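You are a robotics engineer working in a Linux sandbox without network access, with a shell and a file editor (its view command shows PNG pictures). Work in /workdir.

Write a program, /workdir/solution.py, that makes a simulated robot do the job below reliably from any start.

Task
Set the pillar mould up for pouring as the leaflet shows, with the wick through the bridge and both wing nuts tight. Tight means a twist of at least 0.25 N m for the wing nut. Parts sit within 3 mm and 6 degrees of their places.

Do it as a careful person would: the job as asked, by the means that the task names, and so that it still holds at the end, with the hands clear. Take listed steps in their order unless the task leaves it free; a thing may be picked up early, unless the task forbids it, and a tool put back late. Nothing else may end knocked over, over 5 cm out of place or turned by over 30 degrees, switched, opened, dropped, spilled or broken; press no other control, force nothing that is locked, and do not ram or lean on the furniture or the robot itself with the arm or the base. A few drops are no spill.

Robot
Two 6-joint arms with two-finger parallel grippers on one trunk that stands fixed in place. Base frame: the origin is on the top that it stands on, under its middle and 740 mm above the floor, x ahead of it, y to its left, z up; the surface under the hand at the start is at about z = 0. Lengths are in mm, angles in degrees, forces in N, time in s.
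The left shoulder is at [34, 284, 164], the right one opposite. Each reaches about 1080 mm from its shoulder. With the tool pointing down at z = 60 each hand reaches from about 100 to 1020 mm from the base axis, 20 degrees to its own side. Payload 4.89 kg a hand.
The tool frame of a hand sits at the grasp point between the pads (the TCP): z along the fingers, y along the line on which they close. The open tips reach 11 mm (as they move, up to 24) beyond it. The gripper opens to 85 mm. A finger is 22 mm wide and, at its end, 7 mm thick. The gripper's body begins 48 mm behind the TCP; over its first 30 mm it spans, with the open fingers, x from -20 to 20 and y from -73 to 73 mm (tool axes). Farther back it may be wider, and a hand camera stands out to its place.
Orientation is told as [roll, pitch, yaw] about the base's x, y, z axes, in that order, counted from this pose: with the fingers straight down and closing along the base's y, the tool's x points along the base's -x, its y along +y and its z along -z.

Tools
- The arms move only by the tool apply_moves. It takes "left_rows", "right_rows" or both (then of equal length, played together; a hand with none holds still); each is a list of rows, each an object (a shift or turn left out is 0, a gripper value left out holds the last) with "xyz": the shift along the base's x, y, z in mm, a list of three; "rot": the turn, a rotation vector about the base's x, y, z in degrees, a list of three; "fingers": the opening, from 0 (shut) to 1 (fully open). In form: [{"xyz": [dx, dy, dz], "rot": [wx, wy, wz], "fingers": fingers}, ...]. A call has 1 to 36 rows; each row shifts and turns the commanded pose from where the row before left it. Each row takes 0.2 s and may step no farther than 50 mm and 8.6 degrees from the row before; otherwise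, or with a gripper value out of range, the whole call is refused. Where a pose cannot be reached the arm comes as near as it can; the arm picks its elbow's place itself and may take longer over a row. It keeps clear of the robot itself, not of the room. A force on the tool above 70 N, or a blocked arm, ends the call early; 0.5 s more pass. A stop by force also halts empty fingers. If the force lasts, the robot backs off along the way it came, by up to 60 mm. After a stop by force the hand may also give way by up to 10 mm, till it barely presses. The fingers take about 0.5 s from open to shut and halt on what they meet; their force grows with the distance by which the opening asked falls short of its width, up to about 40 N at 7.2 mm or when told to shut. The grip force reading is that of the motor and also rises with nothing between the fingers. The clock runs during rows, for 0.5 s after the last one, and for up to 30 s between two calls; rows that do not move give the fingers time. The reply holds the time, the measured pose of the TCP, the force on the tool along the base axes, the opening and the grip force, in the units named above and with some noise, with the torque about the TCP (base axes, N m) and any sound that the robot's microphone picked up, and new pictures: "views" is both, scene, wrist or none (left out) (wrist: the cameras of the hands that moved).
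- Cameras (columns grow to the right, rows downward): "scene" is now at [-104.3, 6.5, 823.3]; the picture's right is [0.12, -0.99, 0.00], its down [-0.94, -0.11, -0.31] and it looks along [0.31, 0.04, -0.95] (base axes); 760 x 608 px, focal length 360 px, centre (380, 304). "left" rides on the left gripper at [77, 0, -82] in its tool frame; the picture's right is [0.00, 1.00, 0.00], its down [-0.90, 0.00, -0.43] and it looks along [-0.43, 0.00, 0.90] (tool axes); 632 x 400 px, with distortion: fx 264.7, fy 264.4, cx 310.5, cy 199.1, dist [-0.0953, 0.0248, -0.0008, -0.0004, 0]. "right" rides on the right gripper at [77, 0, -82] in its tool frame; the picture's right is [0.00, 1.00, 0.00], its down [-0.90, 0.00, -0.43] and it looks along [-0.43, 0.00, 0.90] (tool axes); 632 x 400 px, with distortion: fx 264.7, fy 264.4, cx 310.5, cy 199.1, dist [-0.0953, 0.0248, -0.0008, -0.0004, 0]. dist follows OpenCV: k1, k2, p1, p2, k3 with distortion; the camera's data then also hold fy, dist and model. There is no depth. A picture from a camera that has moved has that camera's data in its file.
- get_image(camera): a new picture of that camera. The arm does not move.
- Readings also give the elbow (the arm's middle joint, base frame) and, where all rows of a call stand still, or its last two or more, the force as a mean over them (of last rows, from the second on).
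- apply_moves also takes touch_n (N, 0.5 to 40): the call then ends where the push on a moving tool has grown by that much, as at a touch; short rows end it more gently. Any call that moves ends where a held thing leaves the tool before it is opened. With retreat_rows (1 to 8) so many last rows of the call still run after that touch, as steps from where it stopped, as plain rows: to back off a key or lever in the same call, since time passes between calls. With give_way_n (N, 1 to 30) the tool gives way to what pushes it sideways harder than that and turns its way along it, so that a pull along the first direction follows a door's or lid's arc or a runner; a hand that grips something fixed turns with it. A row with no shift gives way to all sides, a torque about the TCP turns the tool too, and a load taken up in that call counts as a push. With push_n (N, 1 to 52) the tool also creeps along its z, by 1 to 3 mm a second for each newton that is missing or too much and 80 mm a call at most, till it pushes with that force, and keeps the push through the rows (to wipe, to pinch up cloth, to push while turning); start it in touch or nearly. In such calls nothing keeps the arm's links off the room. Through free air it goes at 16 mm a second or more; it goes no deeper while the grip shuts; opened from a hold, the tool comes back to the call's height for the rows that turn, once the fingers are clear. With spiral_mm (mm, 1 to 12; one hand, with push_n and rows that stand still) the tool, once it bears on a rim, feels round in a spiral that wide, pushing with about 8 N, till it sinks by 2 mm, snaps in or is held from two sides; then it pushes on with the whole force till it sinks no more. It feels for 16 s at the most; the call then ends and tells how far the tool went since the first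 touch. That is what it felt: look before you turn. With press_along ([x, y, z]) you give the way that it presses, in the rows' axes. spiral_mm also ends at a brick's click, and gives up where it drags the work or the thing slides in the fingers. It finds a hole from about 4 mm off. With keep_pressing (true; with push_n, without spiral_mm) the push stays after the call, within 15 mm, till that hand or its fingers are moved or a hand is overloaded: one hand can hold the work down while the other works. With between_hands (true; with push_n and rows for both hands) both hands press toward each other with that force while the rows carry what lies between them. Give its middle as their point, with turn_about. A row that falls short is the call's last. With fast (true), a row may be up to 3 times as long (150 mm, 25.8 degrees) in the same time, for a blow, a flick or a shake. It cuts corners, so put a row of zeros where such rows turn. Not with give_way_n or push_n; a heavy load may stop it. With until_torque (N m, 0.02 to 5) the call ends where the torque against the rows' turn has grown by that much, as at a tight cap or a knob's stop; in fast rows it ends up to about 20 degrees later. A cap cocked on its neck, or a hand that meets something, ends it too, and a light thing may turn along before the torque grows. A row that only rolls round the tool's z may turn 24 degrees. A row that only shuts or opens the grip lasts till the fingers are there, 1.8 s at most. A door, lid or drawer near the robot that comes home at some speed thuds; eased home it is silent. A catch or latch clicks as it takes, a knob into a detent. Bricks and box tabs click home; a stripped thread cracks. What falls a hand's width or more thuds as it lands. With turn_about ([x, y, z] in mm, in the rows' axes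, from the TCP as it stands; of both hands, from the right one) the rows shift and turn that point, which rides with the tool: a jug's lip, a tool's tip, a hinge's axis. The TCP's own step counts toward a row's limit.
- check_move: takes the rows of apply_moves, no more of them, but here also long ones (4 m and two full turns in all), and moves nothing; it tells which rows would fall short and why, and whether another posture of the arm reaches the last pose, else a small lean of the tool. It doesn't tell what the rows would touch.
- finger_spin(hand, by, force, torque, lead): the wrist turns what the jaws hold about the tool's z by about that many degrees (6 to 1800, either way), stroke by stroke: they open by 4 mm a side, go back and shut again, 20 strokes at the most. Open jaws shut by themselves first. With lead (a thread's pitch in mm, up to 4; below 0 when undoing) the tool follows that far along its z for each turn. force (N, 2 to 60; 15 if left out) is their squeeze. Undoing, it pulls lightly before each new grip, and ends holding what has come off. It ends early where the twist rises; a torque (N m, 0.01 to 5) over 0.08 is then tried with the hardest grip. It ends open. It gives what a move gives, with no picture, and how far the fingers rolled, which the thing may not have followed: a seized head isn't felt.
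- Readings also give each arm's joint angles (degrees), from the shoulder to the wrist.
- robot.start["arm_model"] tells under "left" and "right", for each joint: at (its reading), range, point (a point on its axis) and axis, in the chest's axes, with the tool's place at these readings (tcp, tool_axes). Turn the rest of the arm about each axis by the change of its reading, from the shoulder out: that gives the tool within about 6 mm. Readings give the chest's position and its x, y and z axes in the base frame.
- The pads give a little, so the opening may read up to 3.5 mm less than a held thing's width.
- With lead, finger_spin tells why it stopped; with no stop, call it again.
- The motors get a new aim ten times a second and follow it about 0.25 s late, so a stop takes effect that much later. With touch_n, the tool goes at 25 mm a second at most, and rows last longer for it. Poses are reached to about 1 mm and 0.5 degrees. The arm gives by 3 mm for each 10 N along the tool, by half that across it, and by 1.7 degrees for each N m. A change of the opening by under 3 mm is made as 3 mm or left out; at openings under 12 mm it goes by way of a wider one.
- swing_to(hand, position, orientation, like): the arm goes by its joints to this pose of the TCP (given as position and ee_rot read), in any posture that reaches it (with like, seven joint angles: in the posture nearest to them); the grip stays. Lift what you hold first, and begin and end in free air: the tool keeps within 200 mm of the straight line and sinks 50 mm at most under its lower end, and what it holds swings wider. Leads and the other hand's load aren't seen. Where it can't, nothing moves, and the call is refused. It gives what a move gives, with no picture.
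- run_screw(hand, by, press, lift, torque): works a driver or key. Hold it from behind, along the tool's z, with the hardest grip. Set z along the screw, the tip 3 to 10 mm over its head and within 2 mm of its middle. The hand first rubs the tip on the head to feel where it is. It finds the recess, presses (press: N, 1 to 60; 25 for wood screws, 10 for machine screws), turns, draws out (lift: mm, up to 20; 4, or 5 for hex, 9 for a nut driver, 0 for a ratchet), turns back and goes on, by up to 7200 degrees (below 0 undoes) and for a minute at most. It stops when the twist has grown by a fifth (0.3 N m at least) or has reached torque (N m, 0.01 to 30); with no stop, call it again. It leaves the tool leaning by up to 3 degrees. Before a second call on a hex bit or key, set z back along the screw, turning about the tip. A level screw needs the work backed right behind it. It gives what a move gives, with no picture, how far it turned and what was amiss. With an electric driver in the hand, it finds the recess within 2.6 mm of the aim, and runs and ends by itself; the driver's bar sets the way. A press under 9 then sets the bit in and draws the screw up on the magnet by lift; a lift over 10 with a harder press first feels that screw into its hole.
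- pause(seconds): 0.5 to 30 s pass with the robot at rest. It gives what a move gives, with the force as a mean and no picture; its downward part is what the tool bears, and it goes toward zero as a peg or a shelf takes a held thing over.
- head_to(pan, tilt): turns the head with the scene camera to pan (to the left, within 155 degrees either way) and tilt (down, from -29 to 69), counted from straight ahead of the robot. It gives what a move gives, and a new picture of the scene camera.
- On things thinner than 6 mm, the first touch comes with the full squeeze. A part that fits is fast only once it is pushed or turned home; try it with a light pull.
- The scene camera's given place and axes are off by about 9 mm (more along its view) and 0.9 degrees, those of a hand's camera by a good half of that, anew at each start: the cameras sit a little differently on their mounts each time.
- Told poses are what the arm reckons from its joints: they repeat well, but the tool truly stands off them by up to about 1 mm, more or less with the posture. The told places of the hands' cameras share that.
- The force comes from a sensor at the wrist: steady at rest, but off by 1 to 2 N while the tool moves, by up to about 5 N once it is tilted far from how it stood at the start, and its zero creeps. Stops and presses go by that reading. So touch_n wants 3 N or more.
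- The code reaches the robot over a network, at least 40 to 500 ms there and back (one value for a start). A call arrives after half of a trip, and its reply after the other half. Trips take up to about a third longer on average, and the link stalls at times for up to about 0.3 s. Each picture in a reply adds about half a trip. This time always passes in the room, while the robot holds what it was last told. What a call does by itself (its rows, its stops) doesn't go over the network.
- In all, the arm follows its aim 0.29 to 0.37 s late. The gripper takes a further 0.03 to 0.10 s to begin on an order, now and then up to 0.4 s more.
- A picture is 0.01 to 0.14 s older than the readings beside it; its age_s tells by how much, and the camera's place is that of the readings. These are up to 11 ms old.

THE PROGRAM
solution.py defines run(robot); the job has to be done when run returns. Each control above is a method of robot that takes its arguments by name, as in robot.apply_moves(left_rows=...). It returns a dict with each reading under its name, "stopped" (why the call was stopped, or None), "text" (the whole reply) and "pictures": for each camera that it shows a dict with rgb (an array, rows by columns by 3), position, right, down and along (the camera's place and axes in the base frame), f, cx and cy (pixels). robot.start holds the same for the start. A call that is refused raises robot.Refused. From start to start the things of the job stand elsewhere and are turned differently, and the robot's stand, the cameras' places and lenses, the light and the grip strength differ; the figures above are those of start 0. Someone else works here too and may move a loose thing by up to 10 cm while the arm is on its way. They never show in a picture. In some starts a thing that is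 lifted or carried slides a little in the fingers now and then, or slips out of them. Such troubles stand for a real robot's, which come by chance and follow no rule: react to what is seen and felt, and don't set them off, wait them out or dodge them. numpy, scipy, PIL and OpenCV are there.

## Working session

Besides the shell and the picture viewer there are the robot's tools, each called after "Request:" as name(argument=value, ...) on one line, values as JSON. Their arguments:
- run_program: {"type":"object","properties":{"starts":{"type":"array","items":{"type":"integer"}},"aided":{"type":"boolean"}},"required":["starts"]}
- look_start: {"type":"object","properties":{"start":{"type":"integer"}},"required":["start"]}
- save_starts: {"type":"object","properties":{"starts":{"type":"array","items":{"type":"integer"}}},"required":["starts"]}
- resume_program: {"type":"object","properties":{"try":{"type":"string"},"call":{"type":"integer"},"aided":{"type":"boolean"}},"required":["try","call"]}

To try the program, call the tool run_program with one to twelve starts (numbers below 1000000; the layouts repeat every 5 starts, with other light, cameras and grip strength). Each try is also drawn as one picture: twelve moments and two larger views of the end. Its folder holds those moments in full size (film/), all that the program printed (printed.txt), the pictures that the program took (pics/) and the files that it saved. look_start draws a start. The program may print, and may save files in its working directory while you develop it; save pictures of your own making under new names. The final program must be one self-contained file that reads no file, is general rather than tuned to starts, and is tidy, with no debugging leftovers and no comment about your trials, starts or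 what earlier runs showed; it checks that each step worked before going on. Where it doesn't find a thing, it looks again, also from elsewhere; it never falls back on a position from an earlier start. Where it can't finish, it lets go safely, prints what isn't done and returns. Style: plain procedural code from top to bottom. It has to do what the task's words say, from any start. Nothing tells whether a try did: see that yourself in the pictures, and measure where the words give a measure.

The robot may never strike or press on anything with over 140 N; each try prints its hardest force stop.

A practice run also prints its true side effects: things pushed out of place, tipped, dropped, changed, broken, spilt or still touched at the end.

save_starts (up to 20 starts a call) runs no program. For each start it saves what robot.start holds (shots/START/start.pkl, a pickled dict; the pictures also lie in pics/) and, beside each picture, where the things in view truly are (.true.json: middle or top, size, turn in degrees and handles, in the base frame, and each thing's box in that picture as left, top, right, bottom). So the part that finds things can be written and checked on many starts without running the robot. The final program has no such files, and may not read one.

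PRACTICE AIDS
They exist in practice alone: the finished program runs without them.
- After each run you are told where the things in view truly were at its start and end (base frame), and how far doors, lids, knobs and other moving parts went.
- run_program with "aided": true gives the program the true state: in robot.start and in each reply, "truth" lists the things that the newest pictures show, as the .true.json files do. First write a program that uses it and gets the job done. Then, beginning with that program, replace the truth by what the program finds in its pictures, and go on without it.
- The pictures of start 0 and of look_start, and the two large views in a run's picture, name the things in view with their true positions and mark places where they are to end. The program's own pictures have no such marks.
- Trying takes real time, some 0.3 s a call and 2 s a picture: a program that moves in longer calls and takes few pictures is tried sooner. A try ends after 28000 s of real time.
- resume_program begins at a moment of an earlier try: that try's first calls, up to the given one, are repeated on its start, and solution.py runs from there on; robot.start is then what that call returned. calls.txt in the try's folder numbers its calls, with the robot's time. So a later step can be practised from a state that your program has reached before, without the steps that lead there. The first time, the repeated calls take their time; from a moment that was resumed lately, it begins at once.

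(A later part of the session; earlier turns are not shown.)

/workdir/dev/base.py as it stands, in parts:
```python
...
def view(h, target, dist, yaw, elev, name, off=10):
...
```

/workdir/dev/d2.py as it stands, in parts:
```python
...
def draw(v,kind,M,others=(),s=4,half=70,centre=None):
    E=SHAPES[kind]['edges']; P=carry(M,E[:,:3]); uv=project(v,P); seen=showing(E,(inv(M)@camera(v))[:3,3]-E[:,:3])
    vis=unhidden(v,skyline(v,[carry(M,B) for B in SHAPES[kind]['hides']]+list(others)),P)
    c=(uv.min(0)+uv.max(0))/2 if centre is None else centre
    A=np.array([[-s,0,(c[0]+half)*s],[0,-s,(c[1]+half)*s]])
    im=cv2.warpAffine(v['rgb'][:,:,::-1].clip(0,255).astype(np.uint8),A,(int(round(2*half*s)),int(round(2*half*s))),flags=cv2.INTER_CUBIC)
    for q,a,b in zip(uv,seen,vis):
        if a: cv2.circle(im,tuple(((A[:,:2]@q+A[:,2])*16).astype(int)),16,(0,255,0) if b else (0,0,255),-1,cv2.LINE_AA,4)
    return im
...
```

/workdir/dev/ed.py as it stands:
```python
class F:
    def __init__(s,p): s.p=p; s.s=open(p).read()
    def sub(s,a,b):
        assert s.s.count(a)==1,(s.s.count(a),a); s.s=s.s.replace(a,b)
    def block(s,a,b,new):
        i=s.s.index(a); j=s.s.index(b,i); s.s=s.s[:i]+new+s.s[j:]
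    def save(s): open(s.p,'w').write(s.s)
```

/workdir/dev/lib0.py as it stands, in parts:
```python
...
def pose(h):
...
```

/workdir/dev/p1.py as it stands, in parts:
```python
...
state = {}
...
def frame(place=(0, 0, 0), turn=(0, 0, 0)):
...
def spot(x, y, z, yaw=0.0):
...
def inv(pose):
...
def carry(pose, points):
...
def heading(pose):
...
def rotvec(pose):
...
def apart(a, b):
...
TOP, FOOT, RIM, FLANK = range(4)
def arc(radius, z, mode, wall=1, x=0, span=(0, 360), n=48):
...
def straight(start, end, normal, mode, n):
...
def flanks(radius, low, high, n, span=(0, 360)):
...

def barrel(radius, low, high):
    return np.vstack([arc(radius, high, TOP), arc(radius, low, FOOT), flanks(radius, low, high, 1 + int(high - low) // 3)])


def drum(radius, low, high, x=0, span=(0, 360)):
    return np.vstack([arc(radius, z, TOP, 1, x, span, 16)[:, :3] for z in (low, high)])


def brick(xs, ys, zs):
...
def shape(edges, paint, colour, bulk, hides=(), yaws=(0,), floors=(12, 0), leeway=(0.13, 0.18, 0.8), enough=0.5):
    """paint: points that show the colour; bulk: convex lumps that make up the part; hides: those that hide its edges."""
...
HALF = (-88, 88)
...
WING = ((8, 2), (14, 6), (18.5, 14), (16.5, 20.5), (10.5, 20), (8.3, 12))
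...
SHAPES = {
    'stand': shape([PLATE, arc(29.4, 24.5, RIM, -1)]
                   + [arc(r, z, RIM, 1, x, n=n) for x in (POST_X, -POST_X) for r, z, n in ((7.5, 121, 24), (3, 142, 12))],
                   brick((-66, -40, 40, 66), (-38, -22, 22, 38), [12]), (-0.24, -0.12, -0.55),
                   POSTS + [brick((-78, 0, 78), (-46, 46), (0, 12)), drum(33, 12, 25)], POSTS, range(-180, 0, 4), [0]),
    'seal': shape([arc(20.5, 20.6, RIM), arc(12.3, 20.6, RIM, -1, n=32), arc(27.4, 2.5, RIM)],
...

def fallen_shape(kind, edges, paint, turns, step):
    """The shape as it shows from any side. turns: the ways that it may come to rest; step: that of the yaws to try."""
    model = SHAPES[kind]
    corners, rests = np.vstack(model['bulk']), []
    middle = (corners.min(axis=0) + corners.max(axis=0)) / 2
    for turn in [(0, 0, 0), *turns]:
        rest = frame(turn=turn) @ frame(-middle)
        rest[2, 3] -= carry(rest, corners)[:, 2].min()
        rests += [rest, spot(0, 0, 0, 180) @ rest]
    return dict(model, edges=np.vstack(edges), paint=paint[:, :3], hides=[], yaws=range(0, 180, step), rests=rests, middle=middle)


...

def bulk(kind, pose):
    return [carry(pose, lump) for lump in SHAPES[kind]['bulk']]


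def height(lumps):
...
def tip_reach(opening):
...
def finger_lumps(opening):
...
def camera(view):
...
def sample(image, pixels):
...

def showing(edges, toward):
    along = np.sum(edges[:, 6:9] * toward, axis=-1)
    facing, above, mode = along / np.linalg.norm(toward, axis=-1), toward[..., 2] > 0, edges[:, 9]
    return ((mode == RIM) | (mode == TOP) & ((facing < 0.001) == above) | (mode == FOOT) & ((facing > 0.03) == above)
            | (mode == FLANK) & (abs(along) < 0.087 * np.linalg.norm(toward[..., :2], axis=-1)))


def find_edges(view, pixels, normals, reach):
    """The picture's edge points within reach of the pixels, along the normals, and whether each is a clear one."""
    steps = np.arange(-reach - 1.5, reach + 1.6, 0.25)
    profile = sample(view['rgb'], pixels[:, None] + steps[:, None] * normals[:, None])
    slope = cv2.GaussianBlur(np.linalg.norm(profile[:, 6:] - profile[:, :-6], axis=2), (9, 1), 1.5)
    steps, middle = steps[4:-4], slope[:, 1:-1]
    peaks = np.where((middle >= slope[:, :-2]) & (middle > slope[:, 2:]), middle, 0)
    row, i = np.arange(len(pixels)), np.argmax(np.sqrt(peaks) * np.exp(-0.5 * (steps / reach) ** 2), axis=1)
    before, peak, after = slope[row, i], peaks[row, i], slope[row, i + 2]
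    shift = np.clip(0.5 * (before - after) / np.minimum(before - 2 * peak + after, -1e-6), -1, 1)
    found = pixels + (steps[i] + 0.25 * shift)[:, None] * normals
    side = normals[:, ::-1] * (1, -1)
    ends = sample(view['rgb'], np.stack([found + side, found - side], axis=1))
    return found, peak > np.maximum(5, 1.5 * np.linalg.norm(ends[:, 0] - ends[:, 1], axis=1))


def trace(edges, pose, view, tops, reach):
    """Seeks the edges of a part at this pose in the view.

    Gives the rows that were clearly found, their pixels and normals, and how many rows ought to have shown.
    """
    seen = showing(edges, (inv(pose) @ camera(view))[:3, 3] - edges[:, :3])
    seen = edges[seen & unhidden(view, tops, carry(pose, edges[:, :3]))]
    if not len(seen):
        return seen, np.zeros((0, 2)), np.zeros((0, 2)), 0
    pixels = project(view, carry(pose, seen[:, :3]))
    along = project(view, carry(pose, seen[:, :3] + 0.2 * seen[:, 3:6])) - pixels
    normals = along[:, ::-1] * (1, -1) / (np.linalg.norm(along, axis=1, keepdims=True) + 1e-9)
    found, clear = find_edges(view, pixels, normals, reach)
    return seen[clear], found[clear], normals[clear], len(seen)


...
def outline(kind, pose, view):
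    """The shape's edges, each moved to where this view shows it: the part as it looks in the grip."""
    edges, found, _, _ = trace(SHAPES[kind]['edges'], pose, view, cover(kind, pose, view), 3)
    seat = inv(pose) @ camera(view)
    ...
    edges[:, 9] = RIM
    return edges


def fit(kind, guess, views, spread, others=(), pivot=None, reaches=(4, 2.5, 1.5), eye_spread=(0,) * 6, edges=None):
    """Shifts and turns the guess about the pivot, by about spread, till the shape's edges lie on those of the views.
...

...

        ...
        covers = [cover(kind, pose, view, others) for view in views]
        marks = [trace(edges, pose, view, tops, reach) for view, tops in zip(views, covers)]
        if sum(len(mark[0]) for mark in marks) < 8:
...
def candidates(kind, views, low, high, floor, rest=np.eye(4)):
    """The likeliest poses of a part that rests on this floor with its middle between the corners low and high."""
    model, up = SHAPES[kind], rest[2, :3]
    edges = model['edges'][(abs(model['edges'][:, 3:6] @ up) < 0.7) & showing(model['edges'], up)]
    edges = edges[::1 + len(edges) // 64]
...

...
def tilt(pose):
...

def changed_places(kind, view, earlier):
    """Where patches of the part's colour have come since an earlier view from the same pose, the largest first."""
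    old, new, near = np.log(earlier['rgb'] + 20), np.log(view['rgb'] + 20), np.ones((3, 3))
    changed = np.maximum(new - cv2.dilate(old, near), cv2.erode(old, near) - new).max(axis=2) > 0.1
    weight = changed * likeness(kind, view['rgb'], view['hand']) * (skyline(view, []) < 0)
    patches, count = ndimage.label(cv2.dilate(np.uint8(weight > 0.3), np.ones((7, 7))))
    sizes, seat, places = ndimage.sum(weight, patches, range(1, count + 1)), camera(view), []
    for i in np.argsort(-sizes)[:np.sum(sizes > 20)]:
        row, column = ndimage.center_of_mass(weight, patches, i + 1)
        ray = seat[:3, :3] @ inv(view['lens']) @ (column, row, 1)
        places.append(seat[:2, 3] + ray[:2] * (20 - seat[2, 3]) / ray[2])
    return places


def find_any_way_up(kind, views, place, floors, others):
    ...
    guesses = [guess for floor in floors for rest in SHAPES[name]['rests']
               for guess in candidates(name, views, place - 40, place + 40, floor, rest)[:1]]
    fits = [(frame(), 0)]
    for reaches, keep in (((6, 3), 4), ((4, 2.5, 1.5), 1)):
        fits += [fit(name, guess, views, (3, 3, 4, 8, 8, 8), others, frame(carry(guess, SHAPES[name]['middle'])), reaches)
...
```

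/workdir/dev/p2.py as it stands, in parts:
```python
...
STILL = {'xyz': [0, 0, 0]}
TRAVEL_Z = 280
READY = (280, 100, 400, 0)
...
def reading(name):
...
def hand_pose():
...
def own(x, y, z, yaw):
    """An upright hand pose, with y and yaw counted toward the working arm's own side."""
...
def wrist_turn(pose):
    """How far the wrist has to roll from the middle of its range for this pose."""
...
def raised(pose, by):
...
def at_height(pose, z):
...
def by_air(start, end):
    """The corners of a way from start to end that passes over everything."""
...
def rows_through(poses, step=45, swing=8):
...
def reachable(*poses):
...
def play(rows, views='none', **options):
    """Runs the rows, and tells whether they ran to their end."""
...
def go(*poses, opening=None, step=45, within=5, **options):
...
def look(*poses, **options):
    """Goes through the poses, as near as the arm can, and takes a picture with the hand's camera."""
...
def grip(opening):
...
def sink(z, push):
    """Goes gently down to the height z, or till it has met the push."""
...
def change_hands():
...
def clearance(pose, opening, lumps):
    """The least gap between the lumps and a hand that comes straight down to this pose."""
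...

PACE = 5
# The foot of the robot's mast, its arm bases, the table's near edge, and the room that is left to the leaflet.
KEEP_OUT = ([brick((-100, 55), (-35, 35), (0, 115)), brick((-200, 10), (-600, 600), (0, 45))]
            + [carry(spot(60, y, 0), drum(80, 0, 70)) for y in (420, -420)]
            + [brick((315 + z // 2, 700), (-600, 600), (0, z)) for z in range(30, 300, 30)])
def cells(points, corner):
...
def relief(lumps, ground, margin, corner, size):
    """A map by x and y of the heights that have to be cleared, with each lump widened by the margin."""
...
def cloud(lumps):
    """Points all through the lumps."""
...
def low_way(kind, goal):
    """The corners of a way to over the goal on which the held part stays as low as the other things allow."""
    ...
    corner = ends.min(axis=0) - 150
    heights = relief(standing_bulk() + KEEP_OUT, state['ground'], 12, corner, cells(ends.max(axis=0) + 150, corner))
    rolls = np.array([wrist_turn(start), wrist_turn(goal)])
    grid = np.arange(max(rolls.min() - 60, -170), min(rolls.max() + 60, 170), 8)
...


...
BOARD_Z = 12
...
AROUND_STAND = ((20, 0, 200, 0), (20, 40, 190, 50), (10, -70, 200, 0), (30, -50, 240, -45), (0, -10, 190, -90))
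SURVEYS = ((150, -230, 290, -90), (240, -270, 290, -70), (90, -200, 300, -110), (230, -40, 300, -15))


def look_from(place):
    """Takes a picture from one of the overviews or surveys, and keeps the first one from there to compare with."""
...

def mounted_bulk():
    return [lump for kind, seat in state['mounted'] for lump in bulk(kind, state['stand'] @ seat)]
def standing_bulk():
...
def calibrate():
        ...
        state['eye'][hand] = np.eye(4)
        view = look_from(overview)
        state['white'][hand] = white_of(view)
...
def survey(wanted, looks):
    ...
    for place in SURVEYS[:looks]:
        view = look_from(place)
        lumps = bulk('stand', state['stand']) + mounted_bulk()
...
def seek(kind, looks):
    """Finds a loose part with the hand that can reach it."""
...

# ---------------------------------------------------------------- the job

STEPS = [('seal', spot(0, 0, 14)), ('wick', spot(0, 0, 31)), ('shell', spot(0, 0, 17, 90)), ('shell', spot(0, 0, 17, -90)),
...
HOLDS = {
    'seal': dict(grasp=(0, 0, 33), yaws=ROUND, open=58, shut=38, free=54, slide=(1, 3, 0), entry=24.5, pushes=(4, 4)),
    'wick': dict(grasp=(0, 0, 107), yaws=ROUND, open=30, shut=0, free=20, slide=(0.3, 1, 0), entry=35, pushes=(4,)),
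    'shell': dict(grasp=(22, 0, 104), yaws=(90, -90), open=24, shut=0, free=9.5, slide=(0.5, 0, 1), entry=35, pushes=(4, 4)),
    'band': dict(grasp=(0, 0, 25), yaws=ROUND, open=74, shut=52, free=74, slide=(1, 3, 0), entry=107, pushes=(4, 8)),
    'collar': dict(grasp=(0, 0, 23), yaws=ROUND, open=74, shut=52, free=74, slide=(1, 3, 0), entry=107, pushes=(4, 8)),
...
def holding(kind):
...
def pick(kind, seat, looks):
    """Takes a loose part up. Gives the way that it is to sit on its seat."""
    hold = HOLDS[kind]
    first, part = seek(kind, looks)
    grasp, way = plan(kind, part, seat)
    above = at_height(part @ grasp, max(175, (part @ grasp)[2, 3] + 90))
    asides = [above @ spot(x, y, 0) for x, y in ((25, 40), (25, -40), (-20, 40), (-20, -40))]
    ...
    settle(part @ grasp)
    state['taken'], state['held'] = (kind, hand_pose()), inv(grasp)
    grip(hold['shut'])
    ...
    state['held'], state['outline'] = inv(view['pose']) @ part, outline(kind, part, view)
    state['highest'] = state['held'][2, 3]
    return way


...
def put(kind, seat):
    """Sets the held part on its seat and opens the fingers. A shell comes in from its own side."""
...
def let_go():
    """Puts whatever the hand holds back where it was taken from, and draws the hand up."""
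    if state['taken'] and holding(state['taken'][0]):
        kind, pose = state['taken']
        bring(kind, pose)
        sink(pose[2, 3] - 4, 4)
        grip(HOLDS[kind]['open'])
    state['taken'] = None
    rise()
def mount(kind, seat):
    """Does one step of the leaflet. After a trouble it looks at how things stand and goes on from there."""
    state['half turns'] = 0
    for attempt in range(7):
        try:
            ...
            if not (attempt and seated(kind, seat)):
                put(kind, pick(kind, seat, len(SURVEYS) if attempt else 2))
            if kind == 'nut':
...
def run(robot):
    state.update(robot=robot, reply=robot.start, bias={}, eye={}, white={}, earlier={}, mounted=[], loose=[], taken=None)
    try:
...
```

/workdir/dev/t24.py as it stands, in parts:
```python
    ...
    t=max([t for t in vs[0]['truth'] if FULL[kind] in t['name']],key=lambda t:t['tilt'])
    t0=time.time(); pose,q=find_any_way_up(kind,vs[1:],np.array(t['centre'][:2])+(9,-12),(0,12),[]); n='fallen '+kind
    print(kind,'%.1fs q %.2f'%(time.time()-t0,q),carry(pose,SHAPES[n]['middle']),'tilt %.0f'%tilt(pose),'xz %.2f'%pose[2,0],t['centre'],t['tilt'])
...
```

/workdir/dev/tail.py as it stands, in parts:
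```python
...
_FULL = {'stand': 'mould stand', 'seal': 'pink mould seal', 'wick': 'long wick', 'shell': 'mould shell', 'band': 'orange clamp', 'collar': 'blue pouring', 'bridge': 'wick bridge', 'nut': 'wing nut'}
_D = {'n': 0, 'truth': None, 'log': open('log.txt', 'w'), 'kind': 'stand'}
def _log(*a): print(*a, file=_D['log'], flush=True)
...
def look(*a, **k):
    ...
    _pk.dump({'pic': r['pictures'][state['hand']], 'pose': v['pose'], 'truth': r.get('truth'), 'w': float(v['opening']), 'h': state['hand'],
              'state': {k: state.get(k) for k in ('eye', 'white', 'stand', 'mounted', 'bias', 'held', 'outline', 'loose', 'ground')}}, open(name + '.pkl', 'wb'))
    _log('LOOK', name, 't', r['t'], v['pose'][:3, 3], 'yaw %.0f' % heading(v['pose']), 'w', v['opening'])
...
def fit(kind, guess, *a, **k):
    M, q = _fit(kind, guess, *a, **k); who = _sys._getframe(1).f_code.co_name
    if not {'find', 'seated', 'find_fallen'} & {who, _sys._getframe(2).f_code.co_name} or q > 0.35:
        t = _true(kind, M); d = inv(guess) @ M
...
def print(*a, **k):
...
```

View /workdir/tmp/m.png

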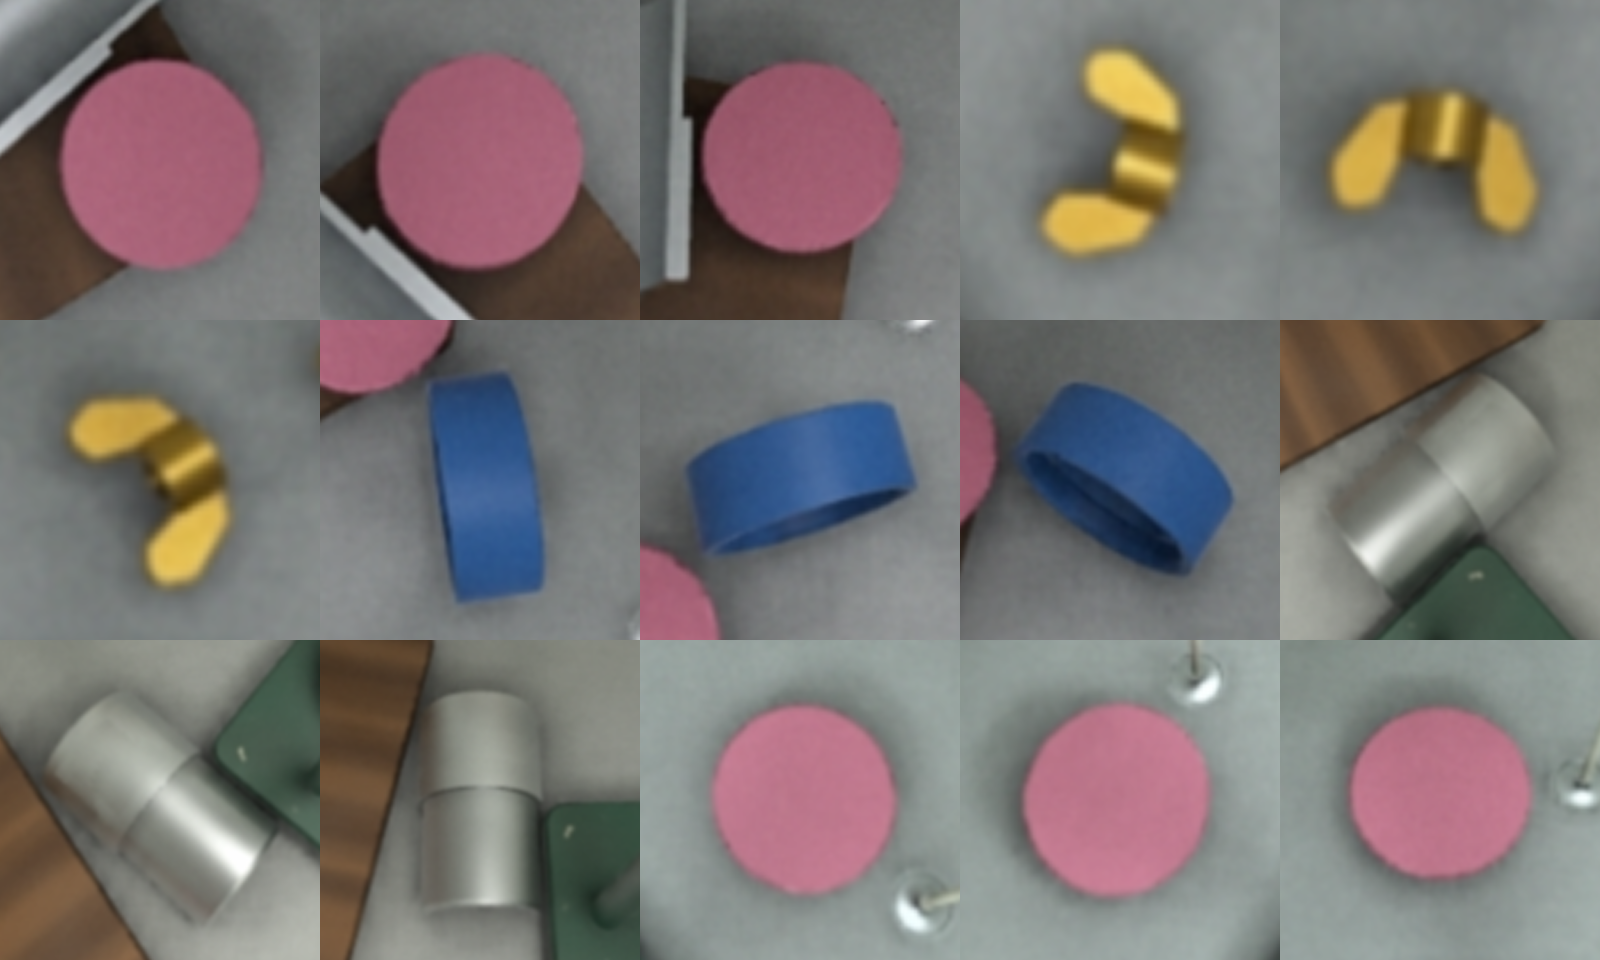

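```bash
cd /workdir/dev; cp p1.py p1_v3.py; cp p2.py p2_v3.py; cat > /tmp/e.py <<'E'
from ed import F
f=F('p1.py')
f.block("def barrel(", "def drum(", "")
f.block("def fallen_shape(", "def bulk(", '''def any_way_up(kind, profile, paint, turns, step, edges=(), span=(0, 360)):
    """The shape of a part as it shows from any side, with its profile of radii and heights turned through the span.

    turns: the ways that it may come to rest; step: that of the yaws to try.
    """
    model, sides = SHAPES[kind], list(zip(profile, profile[1:] + profile[:1]))
    edges = [*edges, *(arc(r, z, RIM, span=span, n=8 + int(r * np.ptp(span) / 300)) for r, z in profile if r > 3),
             *(flanks(r, low, high, int(high - low) // 4, span) for (r, low), (_, high) in sides if high > low + 5)]
    if span == HALF:
        edges += [straight((0, s * a[0], a[1]), (0, s * b[0], b[1]), (-1, 0, 0), RIM, 1 + abs(b[1] - a[1]) // 5)
                  for a, b in sides for s in (1, -1)]
    solid = np.zeros((480, 160), np.float32)
    if profile:
        cv2.fillPoly(solid, [np.int32(4 * np.add(profile, (0, 1)))], 1)
    corners, rests = np.vstack(model['bulk']), []
    middle = (corners.min(axis=0) + corners.max(axis=0)) / 2
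    for turn in [(0, 0, 0), *turns]:
        rest = frame(turn=turn) @ frame(-middle)
        rest[2, 3] -= carry(rest, corners)[:, 2].min()
        rests += [rest, spot(0, 0, 0, 180) @ rest]
    return dict(model, edges=np.vstack(edges), paint=paint[:, :3], hides=[], yaws=range(0, 180, step), rests=rests,
                middle=middle, solid=cv2.erode(solid, np.ones((5, 5))), from_x=0 if span == HALF else -99)


def pitches(*angles):
    return [(0, angle, 0) for angle in angles]


SHAPES.update({
    'fallen seal': any_way_up('seal', [(0, 0), (27.3, 0), (27.3, 3), (21, 3), (20.5, 20.6), (12.3, 20.6), (12.3, 17), (0, 17)],
                              arc(17, 10, RIM, n=12), pitches(20, 45, 72, 110, 155, 180), 15),
    'fallen wick': any_way_up('wick', [(1.5, 0), (1.5, 107), (0, 107), (0, 0)], brick([0], [0], range(10, 105, 8)),
                              pitches(25, 55, 80, 90, 100), 3, [arc(10, 0.5, RIM, n=24)]),
    'fallen shell': any_way_up('shell', [(21.9, 0), (27.3, 0), (27.3, 44), (25, 44), (25, 90), (21.9, 90)],
                               np.vstack([arc(23.4, z, RIM, span=(-70, 70), n=5) for z in (15, 45, 75)]),
                               pitches(-98, -90, -80, -20, 20, 80, 91, 100), 5, span=HALF),
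    'fallen band': any_way_up('band', [(25.4, 0), (29, 0), (29, 16), (25.4, 16)],
                              arc(27.2, 8, RIM, n=24), pitches(18, 40, 65, 90), 15),
    'fallen collar': any_way_up('collar', [(25.3, 0), (29, 0), (29, 22), (26.2, 22), (21.9, 8), (25.3, 8)][:5],
                                arc(27.2, 11, RIM, n=24), pitches(18, 40, 65, 90, 160, 180), 15),
    'fallen bridge': any_way_up('bridge', [], brick(range(-45, 46, 18), (-4, 4), [4]),
                                pitches(8, 20, 40, 60) + [(25, 0, 0)], 4, [SHAPES['bridge']['edges']]),
    'fallen nut': any_way_up('nut', [(4, 0), (7.9, 0), (7.9, 11), (4, 11)],
                             np.vstack([brick((-13, 13), [0], (10, 13, 16)), brick((-4, 4), (-5, 5), [5])]),
                             [(35, 0, 0), (75, 0, 0), (100, 0, 0), (0, 30, 0)], 10,
                             [straight((s * a[0], 0, a[1]), (s * b[0], 0, b[1]), (0, 1, 0), RIM, 5)
                              for s in (1, -1) for a, b in zip(WING, WING[1:])]),
})


''')
f.sub("(21.9, 8), (25.3, 8)][:5]","(21.9, 8), (25.3, 8)]")
f.block("def showing(", "def find_edges(", '''def showing(kind, edges, toward):
    """Which of the edges show to an eye that lies in these directions from them."""
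    model, toward = SHAPES[kind], toward / np.linalg.norm(toward, axis=-1, keepdims=True)
    facing, above, mode = np.sum(edges[:, 6:9] * toward, axis=-1), toward[..., 2] > 0, edges[:, 9]
    shows = ((mode == RIM) | (mode == TOP) & ((facing < 0.001) == above) | (mode == FOOT) & ((facing > 0.03) == above)
             | (mode == FLANK) & (abs(facing) < 0.087 * np.linalg.norm(toward[..., :2], axis=-1)))
    if 'solid' in model and shows.any():
        x, y, z = np.moveaxis((edges[:, :3] + np.arange(1, 90, 1.5)[:, None, None] * toward)[:, shows], 2, 0)
        inside = (sample(model['solid'], 4 * np.dstack([np.hypot(x, y), z + 1])) > 0.5) & (x > model['from_x'])
        shows[shows] = ~inside.any(axis=0)
    return shows


''')
f.sub("def trace(edges, pose","def trace(kind, edges, pose")
f.sub("seen = showing(edges, (inv","seen = showing(kind, edges, (inv")
f.sub("trace(SHAPES[kind]['edges'], pose","trace(kind, SHAPES[kind]['edges'], pose")
f.sub("[trace(edges, pose","[trace(kind, edges, pose")
f.sub("showing(model['edges'], up)","showing(kind, model['edges'], up)")
f.sub('''    """Where patches of the part's colour have come since an earlier view from the same pose, the largest first."""
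    old, new, near = np.log(earlier['rgb'] + 20), np.log(view['rgb'] + 20), np.ones((3, 3))
''','''    """The sizes and places of the patches of the part's colour that have come since an earlier view from the same pose."""
    now, then = (seen['lens'] @ inv(camera(seen))[:3, [0, 1, 3]] for seen in (view, earlier))
    aligned = cv2.warpPerspective(earlier['rgb'], now @ inv(then), view['rgb'].shape[1::-1], borderMode=cv2.BORDER_REPLICATE)
    old, new, near = np.log(aligned + 20), np.log(view['rgb'] + 20), np.ones((3, 3))
    old += np.median(new - old)
''')
f.sub('''    for i in np.argsort(-sizes)[:np.sum(sizes > 20)]:''','''    for i in np.flatnonzero(sizes > 20):''')
f.sub('''        places.append(seat[:2, 3] + ray[:2] * (20 - seat[2, 3]) / ray[2])''','''        places.append((sizes[i], seat[:2, 3] + ray[:2] * (20 - seat[2, 3]) / ray[2]))''')
f.sub("place + 40, floor, rest)[:1]]","place + 40, floor, rest)[:2]]")
f.save()
f=F('d2.py'); f.sub("showing(E,","showing(kind,E,"); f.save()
E
PYTHONPATH=. python /tmp/e.py; python t24.py
```

```text
seal 16.6s q 0.97 [266.08 169.69  22.15] tilt 178 xz 0.03 [267.0, 170.0, 23.0] 180
nut 10.4s q 0.46 [260.4  -77.05  10.91] tilt 14 xz -0.04 [243.0, -30.0, 8.0] 90
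collar 19.5s q 0.68 [259.65 107.52  28.41] tilt 90 xz -0.98 [260.0, 108.0, 29.0] 90
shell 32.0s q 0.50 [197.25 124.3   13.82] tilt 89 xz 1.00 [197.0, 125.0, 14.0] 90
seal 18.9s q 0.96 [265.22 -12.15  10.25] tilt 179 xz 0.00 [265.0, -12.0, 11.0] 180
```

View /workdir/tmp/m.png

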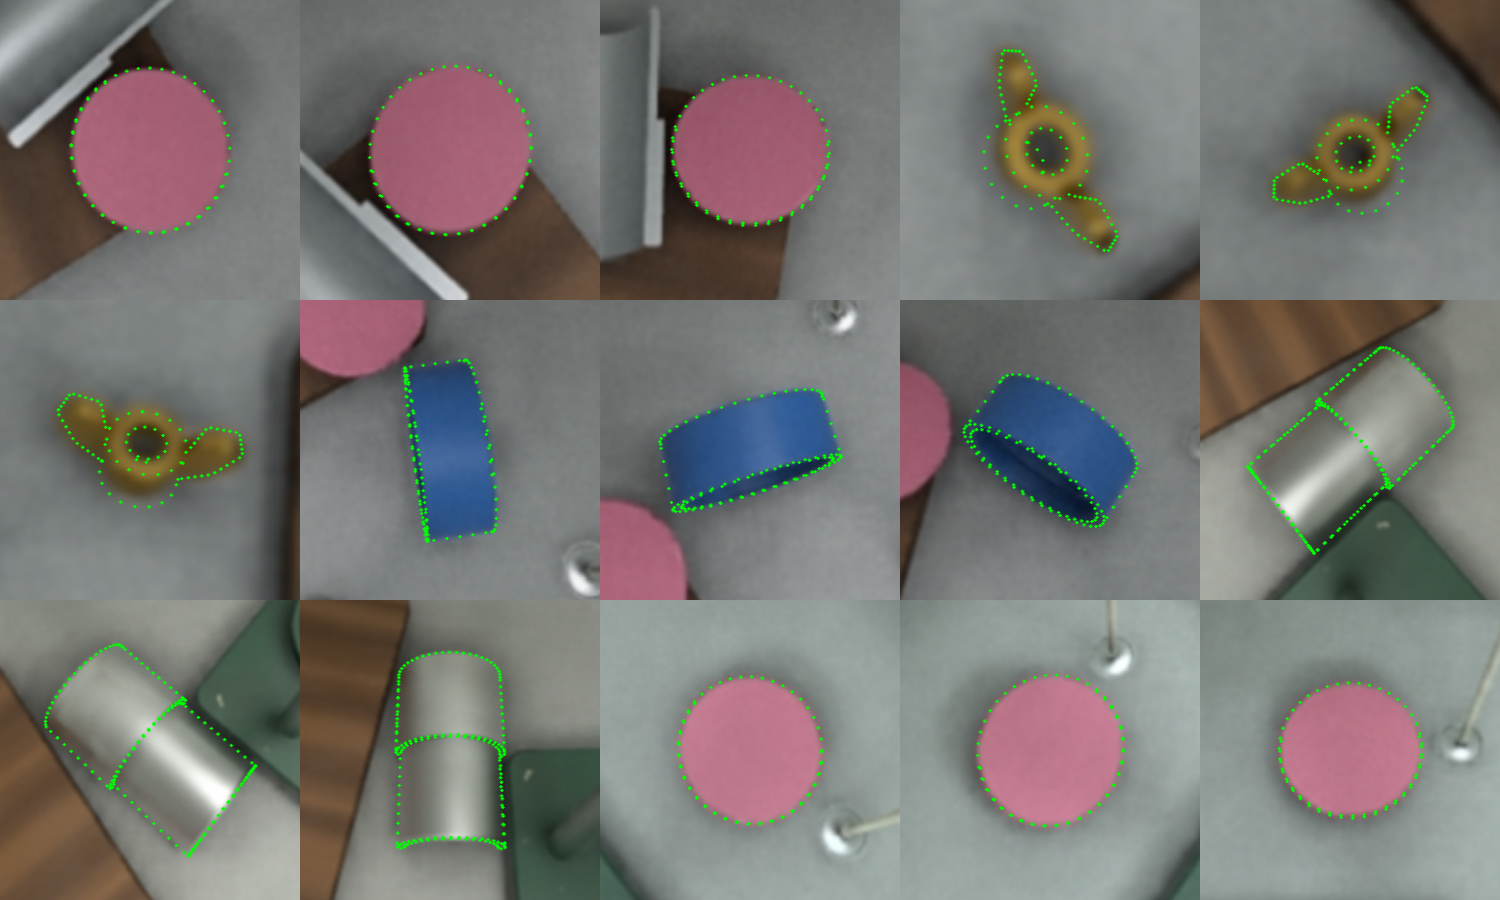

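```bash
cd /workdir/dev; cat > /tmp/e.py <<'E'
from ed import F
f=F('p1.py')
f.block("def changed_places(", "    now, then", '''def changes(kind, view, earlier):
    """The patches of the part's colour that have come since an earlier view from the same pose: sizes and lines of sight."""
''')
f.s=f.s[:f.s.index("    sizes, seat, places = ")]+'''    sizes, seat, found = ndimage.sum(weight, patches, range(1, count + 1)), camera(view), []
    for i in np.flatnonzero(sizes > 20):
        row, column = ndimage.center_of_mass(weight, patches, i + 1)
        found.append((sizes[i], (seat[:3, 3], seat[:3, :3] @ inv(view['lens']) @ (column, row, 1))))
    return found


def crossing(sight, z):
    eye, ray = sight
    return (eye + ray * (z - eye[2]) / ray[2])[:2]


def find_any_way_up(kind, views, sight, floors, others):
    """The best fitting pose and its merit for a part that rests near this line of sight, whichever way up."""
    name, guesses = 'fallen ' + kind, []
    leeway = 12 + 0.35 * np.ptp(np.vstack(SHAPES[kind]['bulk']), axis=0).max()
    for floor in floors:
        place = crossing(sight, floor + 12)
        guesses += [guess for rest in SHAPES[name]['rests']
                    for guess in candidates(name, views, place - leeway, place + leeway, floor, rest)[:2]]
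    fits = [(frame(), 0)]
    for reaches, keep in (((6, 3), 5), ((4, 2.5, 1.5), 1)):
        fits = [fit(name, guess, views, (3, 3, 4, 8, 8, 8), others, frame(carry(guess, SHAPES[name]['middle'])), reaches)
                for guess in guesses]
        guesses = [pose for pose, _ in sorted(fits, key=lambda pair: -pair[1])[:keep]]
    return max(fits, key=lambda pair: pair[1], default=(frame(), 0))
'''
f.sub("    fits = [(frame(), 0)]\n","")
f.sub("for reaches, keep in (((6, 3), 5), ((4, 2.5, 1.5), 1)):","for reaches in ((6, 3), (4, 2.5, 1.5)):")
f.sub("-pair[1])[:keep]]","-pair[1])[:5]]")
f.save()
f=F('t24.py'); f.sub("np.array(t['centre'][:2])+(9,-12)","(np.array(t['centre'])+(9,-12,0),np.array([0,0,1.]))"); f.save()
E
PYTHONPATH=. python /tmp/e.py; python -m cProfile -s cumtime t24.py | head -40 | cut -c1-150
```

```text
seal 21.0s q 0.97 [266.08 169.72  22.17] tilt 178 xz 0.03 [267.0, 170.0, 23.0] 180
nut 12.5s q 0.43 [243.37 -30.1   11.07] tilt 98 xz 0.03 [243.0, -30.0, 8.0] 90
collar 18.6s q 0.69 [259.65 107.52  28.39] tilt 90 xz -0.98 [260.0, 108.0, 29.0] 90
shell 29.9s q 0.50 [197.26 124.3   13.79] tilt 89 xz 1.00 [197.0, 125.0, 14.0] 90
seal 17.8s q 0.95 [265.39 -12.18   9.75] tilt 179 xz -0.01 [265.0, -12.0, 11.0] 180
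         20860521 function calls (20832541 primitive calls) in 100.957 seconds

   Ordered by: cumulative time

   ncalls  tottime  percall  cumtime  percall filename:lineno(function)
    531/1    0.007    0.000  100.958  100.958 {built-in method builtins.exec}
        1    0.001    0.001  100.958  100.958 t24.py:1(<module>)
        5    0.030    0.006   99.787   19.957 p1.py:471(find_any_way_up)
      140    0.293    0.002   55.689    0.398 p1.py:397(candidates)
   172728    1.508    0.000   52.821    0.000 p1.py:406(under)
     1424    5.815    0.004   50.357    0.035 p1.py:380(plan_view)
      282    0.050    0.000   44.056    0.156 p1.py:336(fit)
      589    0.016    0.000   37.046    0.063 _util.py:684(inner)
      589    0.057    0.000   37.028    0.063 least_squares.py:266(least_squares)
      589    0.010    0.000   34.772    0.059 trf.py:113(trf)
      589    0.594    0.001   34.753    0.059 trf.py:415(trf_no_bounds)
    71005    0.209    0.000   27.260    0.000 _differentiable_functions.py:413(__call__)
    10098    0.471    0.000   27.044    0.003 _numdiff.py:278(approx_derivative)
    71005    0.106    0.000   26.914    0.000 least_squares.py:262(__call__)
    71005    0.936    0.000   26.808    0.000 p1.py:357(cost)
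    10098    0.044    0.000   26.098    0.003 _differentiable_functions.py:739(jac)
    10098    0.075    0.000   25.846    0.003 _differentiable_functions.py:702(_update_jac)
     9509    0.176    0.000   25.727    0.003 _differentiable_functions.py:438(__call__)
    10098    0.554    0.000   24.973    0.002 _numdiff.py:663(_dense_difference)
    71287    2.293    0.000   24.097    0.000 p1.py:352(misses)
    60588    0.372    0.000   24.033    0.000 _numdiff.py:871(__call__)
   331433   14.527    0.000   14.527    0.000 {method 'reduce' of 'numpy.ufunc' objects}
   263262    3.983    0.000   12.894    0.000 p1.py:233(project)
   237676    0.584    0.000   12.878    0.000 fromnumeric.py:2338(sum)
   237686    0.772    0.000   12.167    0.000 fromnumeric.py:69(_wrapreduction)
     5118    4.223    0.001   12.096    0.002 p1.py:255(likeness)
     6194   10.584    0.002   10.648    0.002 _shape_base_impl.py:676(dstack)
    17088    0.931    0.000   10.442    0.001 p1.py:390(<genexpr>)
     6199    0.465    0.000   10.013    0.002 {built-in method builtins.sum}
   341192    0.552    0.000    9.248    0.000 p1.py:34(inv)
```

```bash
cd /workdir/dev; cat > /tmp/e.py <<'E'
from ed import F
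f=F('p2.py')
f.block("def look_from(", "def mounted_bulk(", '''def look_from(pose):
    return look(*by_air(hand_pose(), pose), opening=85)


''')
f.sub("view = look_from(overview)","view = look_from(own(*overview))")
f.sub("view = look_from(place)","view = look_from(own(*place))")
f.sub("SURVEYS = (","OVER_STAND = (150, 20, 290, -90)\nSURVEYS = (")
f.sub('''    heights = relief(standing_bulk() + KEEP_OUT, state['ground'], 12, corner, cells(ends.max(axis=0) + 150, corner))
''','''    lumps = [lump + (0, 0, SAG) for lump in standing_bulk()] + KEEP_OUT
    heights = relief(lumps, state['ground'], 12, corner, cells(ends.max(axis=0) + 150, corner))
''')
f.sub("PACE = 5\n","PACE = 5\nSAG = 10\n")
f.sub('''# ---------------------------------------------------------------- the job
''','''# ---------------------------------------------------------------- standing a dropped part up again

ANY = range(0, 360, 5)
# How a part is taken whichever way it lies: the middle and the yaws of the line that the fingers close on,
# and the openings to come in and to hold.
TAKES = {
    'seal': ((0, 0, 8), ANY, 72, 38),
    'wick': ((0, 0, 30), ANY, 26, 0),
    'shell': ((13.7, 0, 45), (0, 180), 74, 45),
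    'band': ((0, 0, 8), ANY, 76, 52),
    'collar': ((0, 0, 11), ANY, 76, 52),
    'bridge': ((0, 0, 4), (0, 180), 40, 10),
    'nut': ((0, 0, 14), (90, -90), 54, 31),
}
WRIST = [brick((-108, 58), (-40, 40), (74, 125)), drum(45, 80, 235), drum(130, 235, 330)]
MOST_LEAN = 65
MAP_CORNER, MAP_SIZE = np.array([-300, -700]), (200, 280)


def depth(lumps):
    return min(lump[:, 2].min() for lump in lumps)


def find_dropped(kind):
    """Looks at what has changed since the part was sought. Gives the pose of a part that can't be taken as it lies."""
    if state['before'][0]['hand'] != state['hand']:
        change_hands()
    patches = [patch for earlier in state['before'] for patch in changes(kind, look_from(earlier['pose']), earlier)]
    tried = []
    for _, sight in sorted(patches, key=lambda pair: -pair[0]):
        place, floors = crossing(sight, 20), [0, BOARD_Z]
        if len(tried) > 2 or any(np.linalg.norm(place - other) < 35 for other in tried):
            continue
        tried.append(place)
        if np.linalg.norm(place - state['stand'][:2, 3]) < 90:
            floors += sorted({25, height(mounted_bulk() + bulk('stand', state['stand'])[-1:])})
        poses = [spot(np.clip(place[0], 70, 320), place[1], 0) @ own(*offset) for offset in AROUND_STAND]
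        poses = [pose for pose in poses if reachable(*by_air(hand_pose(), pose))][:4]
        if len(poses) < 2:
            continue
        views = [look_from(poses[0])] + [look(pose) for pose in poses[1:]]
        pose, merit = find_any_way_up(kind, views, sight, floors, bulk('stand', state['stand']) + mounted_bulk())
        if merit > 0.3 and (tilt(pose) > 8 or pose[2, 3] > BOARD_Z + 5 or apart(pose, state['stand']) < 90):
            return pose
    return None


def shortfall(heights, points):
    """How far the points have to be raised to clear the map."""
    x, y = np.clip(cells(points, MAP_CORNER), 0, np.subtract(MAP_SIZE, 1)).T
    return max(0, np.max(heights[x, y] - points[:, 2]))


def leaning(place, yaw, lean):
    return spot(*place, yaw) @ frame(turn=(0, lean, 0))


def plan_turn(kind, pose):
    """Two hand poses: one to take the part as it lies, and one to set it down in a free place, as upright as can be."""
    middle, yaws, opening, shut = TAKES[kind]
    hand = cloud(finger_lumps(opening) + finger_lumps(shut) + WRIST)
    floor = depth(bulk(kind, pose))
    floor = floor if floor > BOARD_Z + 6 else BOARD_Z * (floor > BOARD_Z / 2)
    around = relief(standing_bulk() + KEEP_OUT, floor, 0, MAP_CORNER, MAP_SIZE)
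    places = sorted([*state['vacant'], (*state['stand'][:2, 3] + (105, 0), 0)], key=lambda p: apart(spot(*p), pose))
    maps = [relief(standing_bulk() + KEEP_OUT, place[2], 10, MAP_CORNER, MAP_SIZE) for place in places]
    lines = [spot(*middle, yaw) for yaw in yaws]
    flattest, takes = min(abs(pose @ line)[2, 1] for line in lines), []
    for line in (line for line in lines if abs(pose @ line)[2, 1] < flattest + 0.02):
        yaw, _, pitch = Rotation.from_matrix((pose @ line)[:3, :3]).as_euler('ZXY', degrees=True)
        for lean in range(-MOST_LEAN, MOST_LEAN + 1, 10):
            take = leaning((pose @ line)[:3, 3], yaw, lean) @ spot(0, 0, tip_reach(shut) - 8)
            lift = shortfall(around, carry(take, hand) - (0, 0, 1))
            if lift < 13.5 and abs(wrist_turn(take)) < 165:
                level = leaning((pose @ line)[:3, 3], yaw, pitch)
                takes.append((lift, lean, pitch, inv(level) @ raised(take, lift), raised(take, lift), line))
    for tilt_left in (0, 12, 30, 90, 180):
        options = [(max(abs(lean), abs(lean - pitch + left)), lift, left, *rest)
                   for lift, lean, pitch, *rest in takes for left in [np.clip(pitch, -tilt_left, tilt_left)]]
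        options = sorted((option for option in options if option[0] <= MOST_LEAN), key=lambda o: o[0] + 3 * o[1])
        for _, _, left, grasp, take, line in options[:16]:
            if not reachable(*by_air(hand_pose(), take)):
                continue
            for place, heights in zip(places, maps):
                for swing in sorted(range(-150, 181, 30), key=abs):
                    rest = leaning(place, heading(take) + swing, left)
                    rest = raised(rest, place[2] - depth(bulk(kind, rest @ inv(line))))
                    down = rest @ grasp
                    points = np.vstack([carry(down, hand), *bulk(kind, rest @ inv(line))])
                    if (shortfall(heights, points) < 7 and abs(wrist_turn(down)) < 165
                            and reachable(*by_air(hand_pose(), take), *over(take, down))):
                        return take, down
    raise RuntimeError('there is no clear way to stand it up')


def over(start, end):
    return at_height(start, TRAVEL_Z), at_height(end, TRAVEL_Z), raised(end, 20)


def turn_up(kind, pose):
    """Takes a part that lies, with a leaning hand, and sets it down with the hand leaning the other way."""
    _, _, opening, shut = TAKES[kind]
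    take, down = plan_turn(kind, pose)
    advance = (tip_reach(shut) - tip_reach(opening)) * take[2, 2]
    go(*by_air(hand_pose(), raised(take, 130)), opening=opening)
    go(raised(take, 15), step=5, touch_n=8)
    sink(take[2, 3] - advance - 2, 4)
    go(raised(hand_pose(), advance + 1), step=1)
    grip(shut)
    if reading('gripper_width') > shut + 1.2:
        state['taken'] = kind, hand_pose(), opening, shut
        up, across, above = over(hand_pose(), down)
        go(raised(hand_pose(), 20), step=5)
        go(up, across, raised(above, 100), step=25)
        go(above, step=5, touch_n=8)
        sink(down[2, 3] - 15, 4)
        state['taken'] = None
    grip(opening)
    go(raised(hand_pose(), 40), step=5)


def stand_up(kind):
    for _ in range(5):
        pose = find_dropped(kind)
        if pose is None:
            return
        print(f'{kind}: it lies tilted by {tilt(pose):.0f} degrees; standing it up')
        turn_up(kind, pose)


# ---------------------------------------------------------------- the job
''')
f.sub('''    first, part = seek(kind, looks)
''','''    first, part = seek(kind, looks)
    state['before'] = state['before'] or [first, look_from(own(*OVER_STAND))]
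''')
f.sub('''state['taken'], state['held'] = (kind, hand_pose()), inv(grasp)''','''state['taken'], state['held'] = (kind, hand_pose(), hold['open'], hold['shut']), inv(grasp)''')
f.sub('''    state['highest'] = state['held'][2, 3]
''','''    state['highest'] = state['held'][2, 3]
    state['vacant'].append((*part[:2, 3], BOARD_Z * (part[2, 3] > BOARD_Z / 2)))
''')
f.sub('''    if state['taken'] and holding(state['taken'][0]):
        kind, pose = state['taken']
        bring(kind, pose)
        sink(pose[2, 3] - 4, 4)
        grip(HOLDS[kind]['open'])
''','''    if state['taken']:
        kind, pose, opening, shut = state['taken']
        if reading('gripper_width') > shut + 1.2:
            bring(kind, pose)
            sink(pose[2, 3] - 4, 4)
            grip(opening)
''')
f.sub('''    state['half turns'] = 0
    for attempt''','''    state['half turns'], state['before'] = 0, []
    for attempt''')
f.sub('''                put(kind, pick(kind''','''                if state['before']:
                    stand_up(kind)
                put(kind, pick(kind''')
f.sub("earlier={}, mounted=[], loose=[]","mounted=[], loose=[], vacant=[]")
f.save()
E
PYTHONPATH=. python /tmp/e.py
cat >> tail.py <<'E'
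_any, _turn, _chg = find_any_way_up, plan_turn, changes
def _truths(kind): return [(t['centre'], t['tilt']) for t in _D['truth'] or [] if _FULL[kind] in t['name']]
def changes(kind, view, earlier):
    r = _chg(kind, view, earlier); _log('   CHANGES', [(round(s), crossing(x, 20).round().tolist()) for s, x in r], _truths(kind)); return r
def find_any_way_up(kind, views, sight, floors, others):
    M, q = _any(kind, views, sight, floors, others); m = carry(M, SHAPES['fallen ' + kind]['middle'])
    _log('   ANY', kind, 'at', crossing(sight, 20), 'q %.2f' % q, m, 'tilt %.0f' % tilt(M), 'xz %.2f' % M[2, 0], _truths(kind))
    _pk.dump({'kind': kind, 'n': _D['n'], 'views': len(views), 'sight': sight, 'floors': floors, 'others': others, 'pose': M, 'q': q}, open('any_%03d.pkl' % _D['n'], 'wb'))
    return M, q
def plan_turn(kind, pose):
    a, b = _turn(kind, pose)
    _log('   TURN', *[(p[:3, 3].round().tolist(), round(heading(p)), round(rotvec(spot(0, 0, 0, -heading(p)) @ p)[1])) for p in (a, b)]); return a, b
E
sed -i "s/if not {'find', 'seated', 'find_fallen'} & {who, _sys._getframe(2).f_code.co_name} or q > 0.35:/if not kind.startswith('fallen') and (not {'find', 'seated'} \& {who, _sys._getframe(2).f_code.co_name} or q > 0.35):/" tail.py
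sed -i "s/for k in ('eye', 'white', 'stand', 'mounted', 'bias', 'held', 'outline', 'loose', 'ground')/for k in ('eye', 'white', 'stand', 'mounted', 'bias', 'held', 'outline', 'loose', 'ground', 'vacant')/" tail.py
cat > x4.py <<'E'

# ======== injected drops
_bring = bring
_R = {'rng': None, 'done': set()}
DROP_KINDS = ('seal', 'wick', 'shell', 'band', 'collar', 'bridge', 'nut')
def bring(kind, goal):
    key = len(state['mounted'])
    if _sys._getframe(1).f_code.co_name != 'put' or key in _R['done'] or kind not in DROP_KINDS: return _bring(kind, goal)
    _R['done'].add(key)
    rng = _R['rng'] = _R['rng'] or np.random.default_rng(int(abs(state['robot'].start['left_position'][0] * 10)) + SEED)
    way = low_way(kind, goal); n = rng.integers(1, int(len(way) * REACH))
    rows = [row for row in rows_through(way[:n], 22) if np.linalg.norm([*row['xyz'], *row.get('rot', [])]) > 0.5]
    play(rows)
    H = hand_pose(); lean = rng.choice([-1, 1]) * {'seal': 50, 'wick': 35, 'shell': 20, 'band': 55, 'collar': 55, 'bridge': 0, 'nut': 55}[kind]
    up = {'wick': 10, 'shell': 0}.get(kind, rng.uniform(40, 110))
    go(raised(H, up + 1)); 
    if clearance(hand_pose(), 60, standing_bulk()) > 60: go(hand_pose() @ frame(turn=(0, lean, 0)))
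    play([{'fingers': min(1, (reading('gripper_width') + 14) / 85)}, STILL, STILL, STILL]); go(raised(hand_pose(), 100)); play([{'fingers': 0}])
    _log('INJECT', kind, H[:3, 3], 'up %.0f' % up, 'lean', lean)
    raise RuntimeError('injected drop')
SEED, REACH = 0, 0.75
E
cat p1.py p2.py tail.py x4.py > ../solution.py; python -m py_compile ../solution.py; python -m pyflakes ../solution.py 2>/dev/null | head
```

```text
(no output)
```

```bash
cd /workdir/dev; cat > t26.py <<'E'
import pickle,glob,time,numpy as np
exec(open('p1.py').read()+open('p2.py').read())
np.set_printoptions(precision=1,suppress=True,linewidth=200)
n=[0]
def reachable(*p): n[0]+=1; return True
def hand_pose(): return own(*READY)
state.update(hand='right',stand=spot(150,20,0,-88),mounted=[],loose=bulk('shell',spot(240,200,12,-10)),vacant=[(150,290,12)])
for kind,x,y,floor,turn,yaw in [('seal',265,-12,0,(0,180,0),20),('seal',265,120,0,(0,110,0),20),('seal',170,20,14,(0,54,0),20),('wick',120,130,0,(0,85,0),40),('shell',300,275,12,(0,-90,0),10),('shell',197,125,0,(0,90,0),10),('collar',260,108,0,(0,90,0),50),('nut',220,81,0,(90,0,0),109),('nut',220,81,0,(90,19,0),109),('band',160,50,12,(0,0,0),0),('bridge',260,100,0,(0,8,0),0)]:
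    P=spot(0,0,0,yaw)@frame(turn=turn)@frame(-SHAPES['fallen '+kind]['middle']); P=spot(x,y,floor-depth(bulk(kind,P)))@P
    t=time.time(); n[0]=0
    try:
        a,b=plan_turn(kind,P); Q=b@inv(a)@P
        print(kind,turn,'%.1fs'%(time.time()-t),n[0],*[(p[:3, 3].round().tolist(), round(heading(p)), round(rotvec(spot(0, 0, 0, -heading(p)) @ p)[1])) for p in (a, b)],'->',Q[:3,3],'tilt %.0f'%tilt(Q))
    except RuntimeError as e: print(kind,turn,e,'%.1fs'%(time.time()-t))
E
python t26.py
```

```text
seal (0, 180, 0) 1.0s 2 ([262.0, -22.0, 24.0], -105, 45) ([147.0, 279.0, 49.0], 75, -45) -> [147.9 282.3  39.3] tilt 90
seal (0, 110, 0) there is no clear way to stand it up 0.1s
seal (0, 54, 0) there is no clear way to stand it up 0.1s
wick (0, 85, 0) there is no clear way to stand it up 0.1s
shell (0, -90, 0) 0.1s 3 ([299.0, 275.0, 39.0], 10, -5) ([142.0, 283.0, 66.0], -140, 55) -> [141.9 283.2  12. ] tilt 30
shell (0, 90, 0) there is no clear way to stand it up 0.1s
collar (0, 90, 0) 0.1s 4 ([259.0, 107.0, 41.0], 50, -5) ([255.0, 19.0, 41.0], 80, -5) -> [253.1   9.2  28.4] tilt 90
nut (90, 0, 0) 0.1s 4 ([227.0, 83.0, 29.0], 19, 15) ([147.0, 274.0, 42.0], 79, -45) -> [148.7 283.1  15.9] tilt 30
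nut (90, 19, 0) 0.1s 2 ([224.0, 83.0, 25.0], -149, -5) ([138.0, 283.0, 37.0], -149, 57) -> [144.  286.5  15.9] tilt 30
band (0, 0, 0) there is no clear way to stand it up 1.0s
bridge (0, 8, 0) 0.1s 2 ([261.0, 100.0, 37.0], 0, 5) ([254.0, 22.0, 27.0], -60, -3) -> [255.  20.   0.] tilt 0
```

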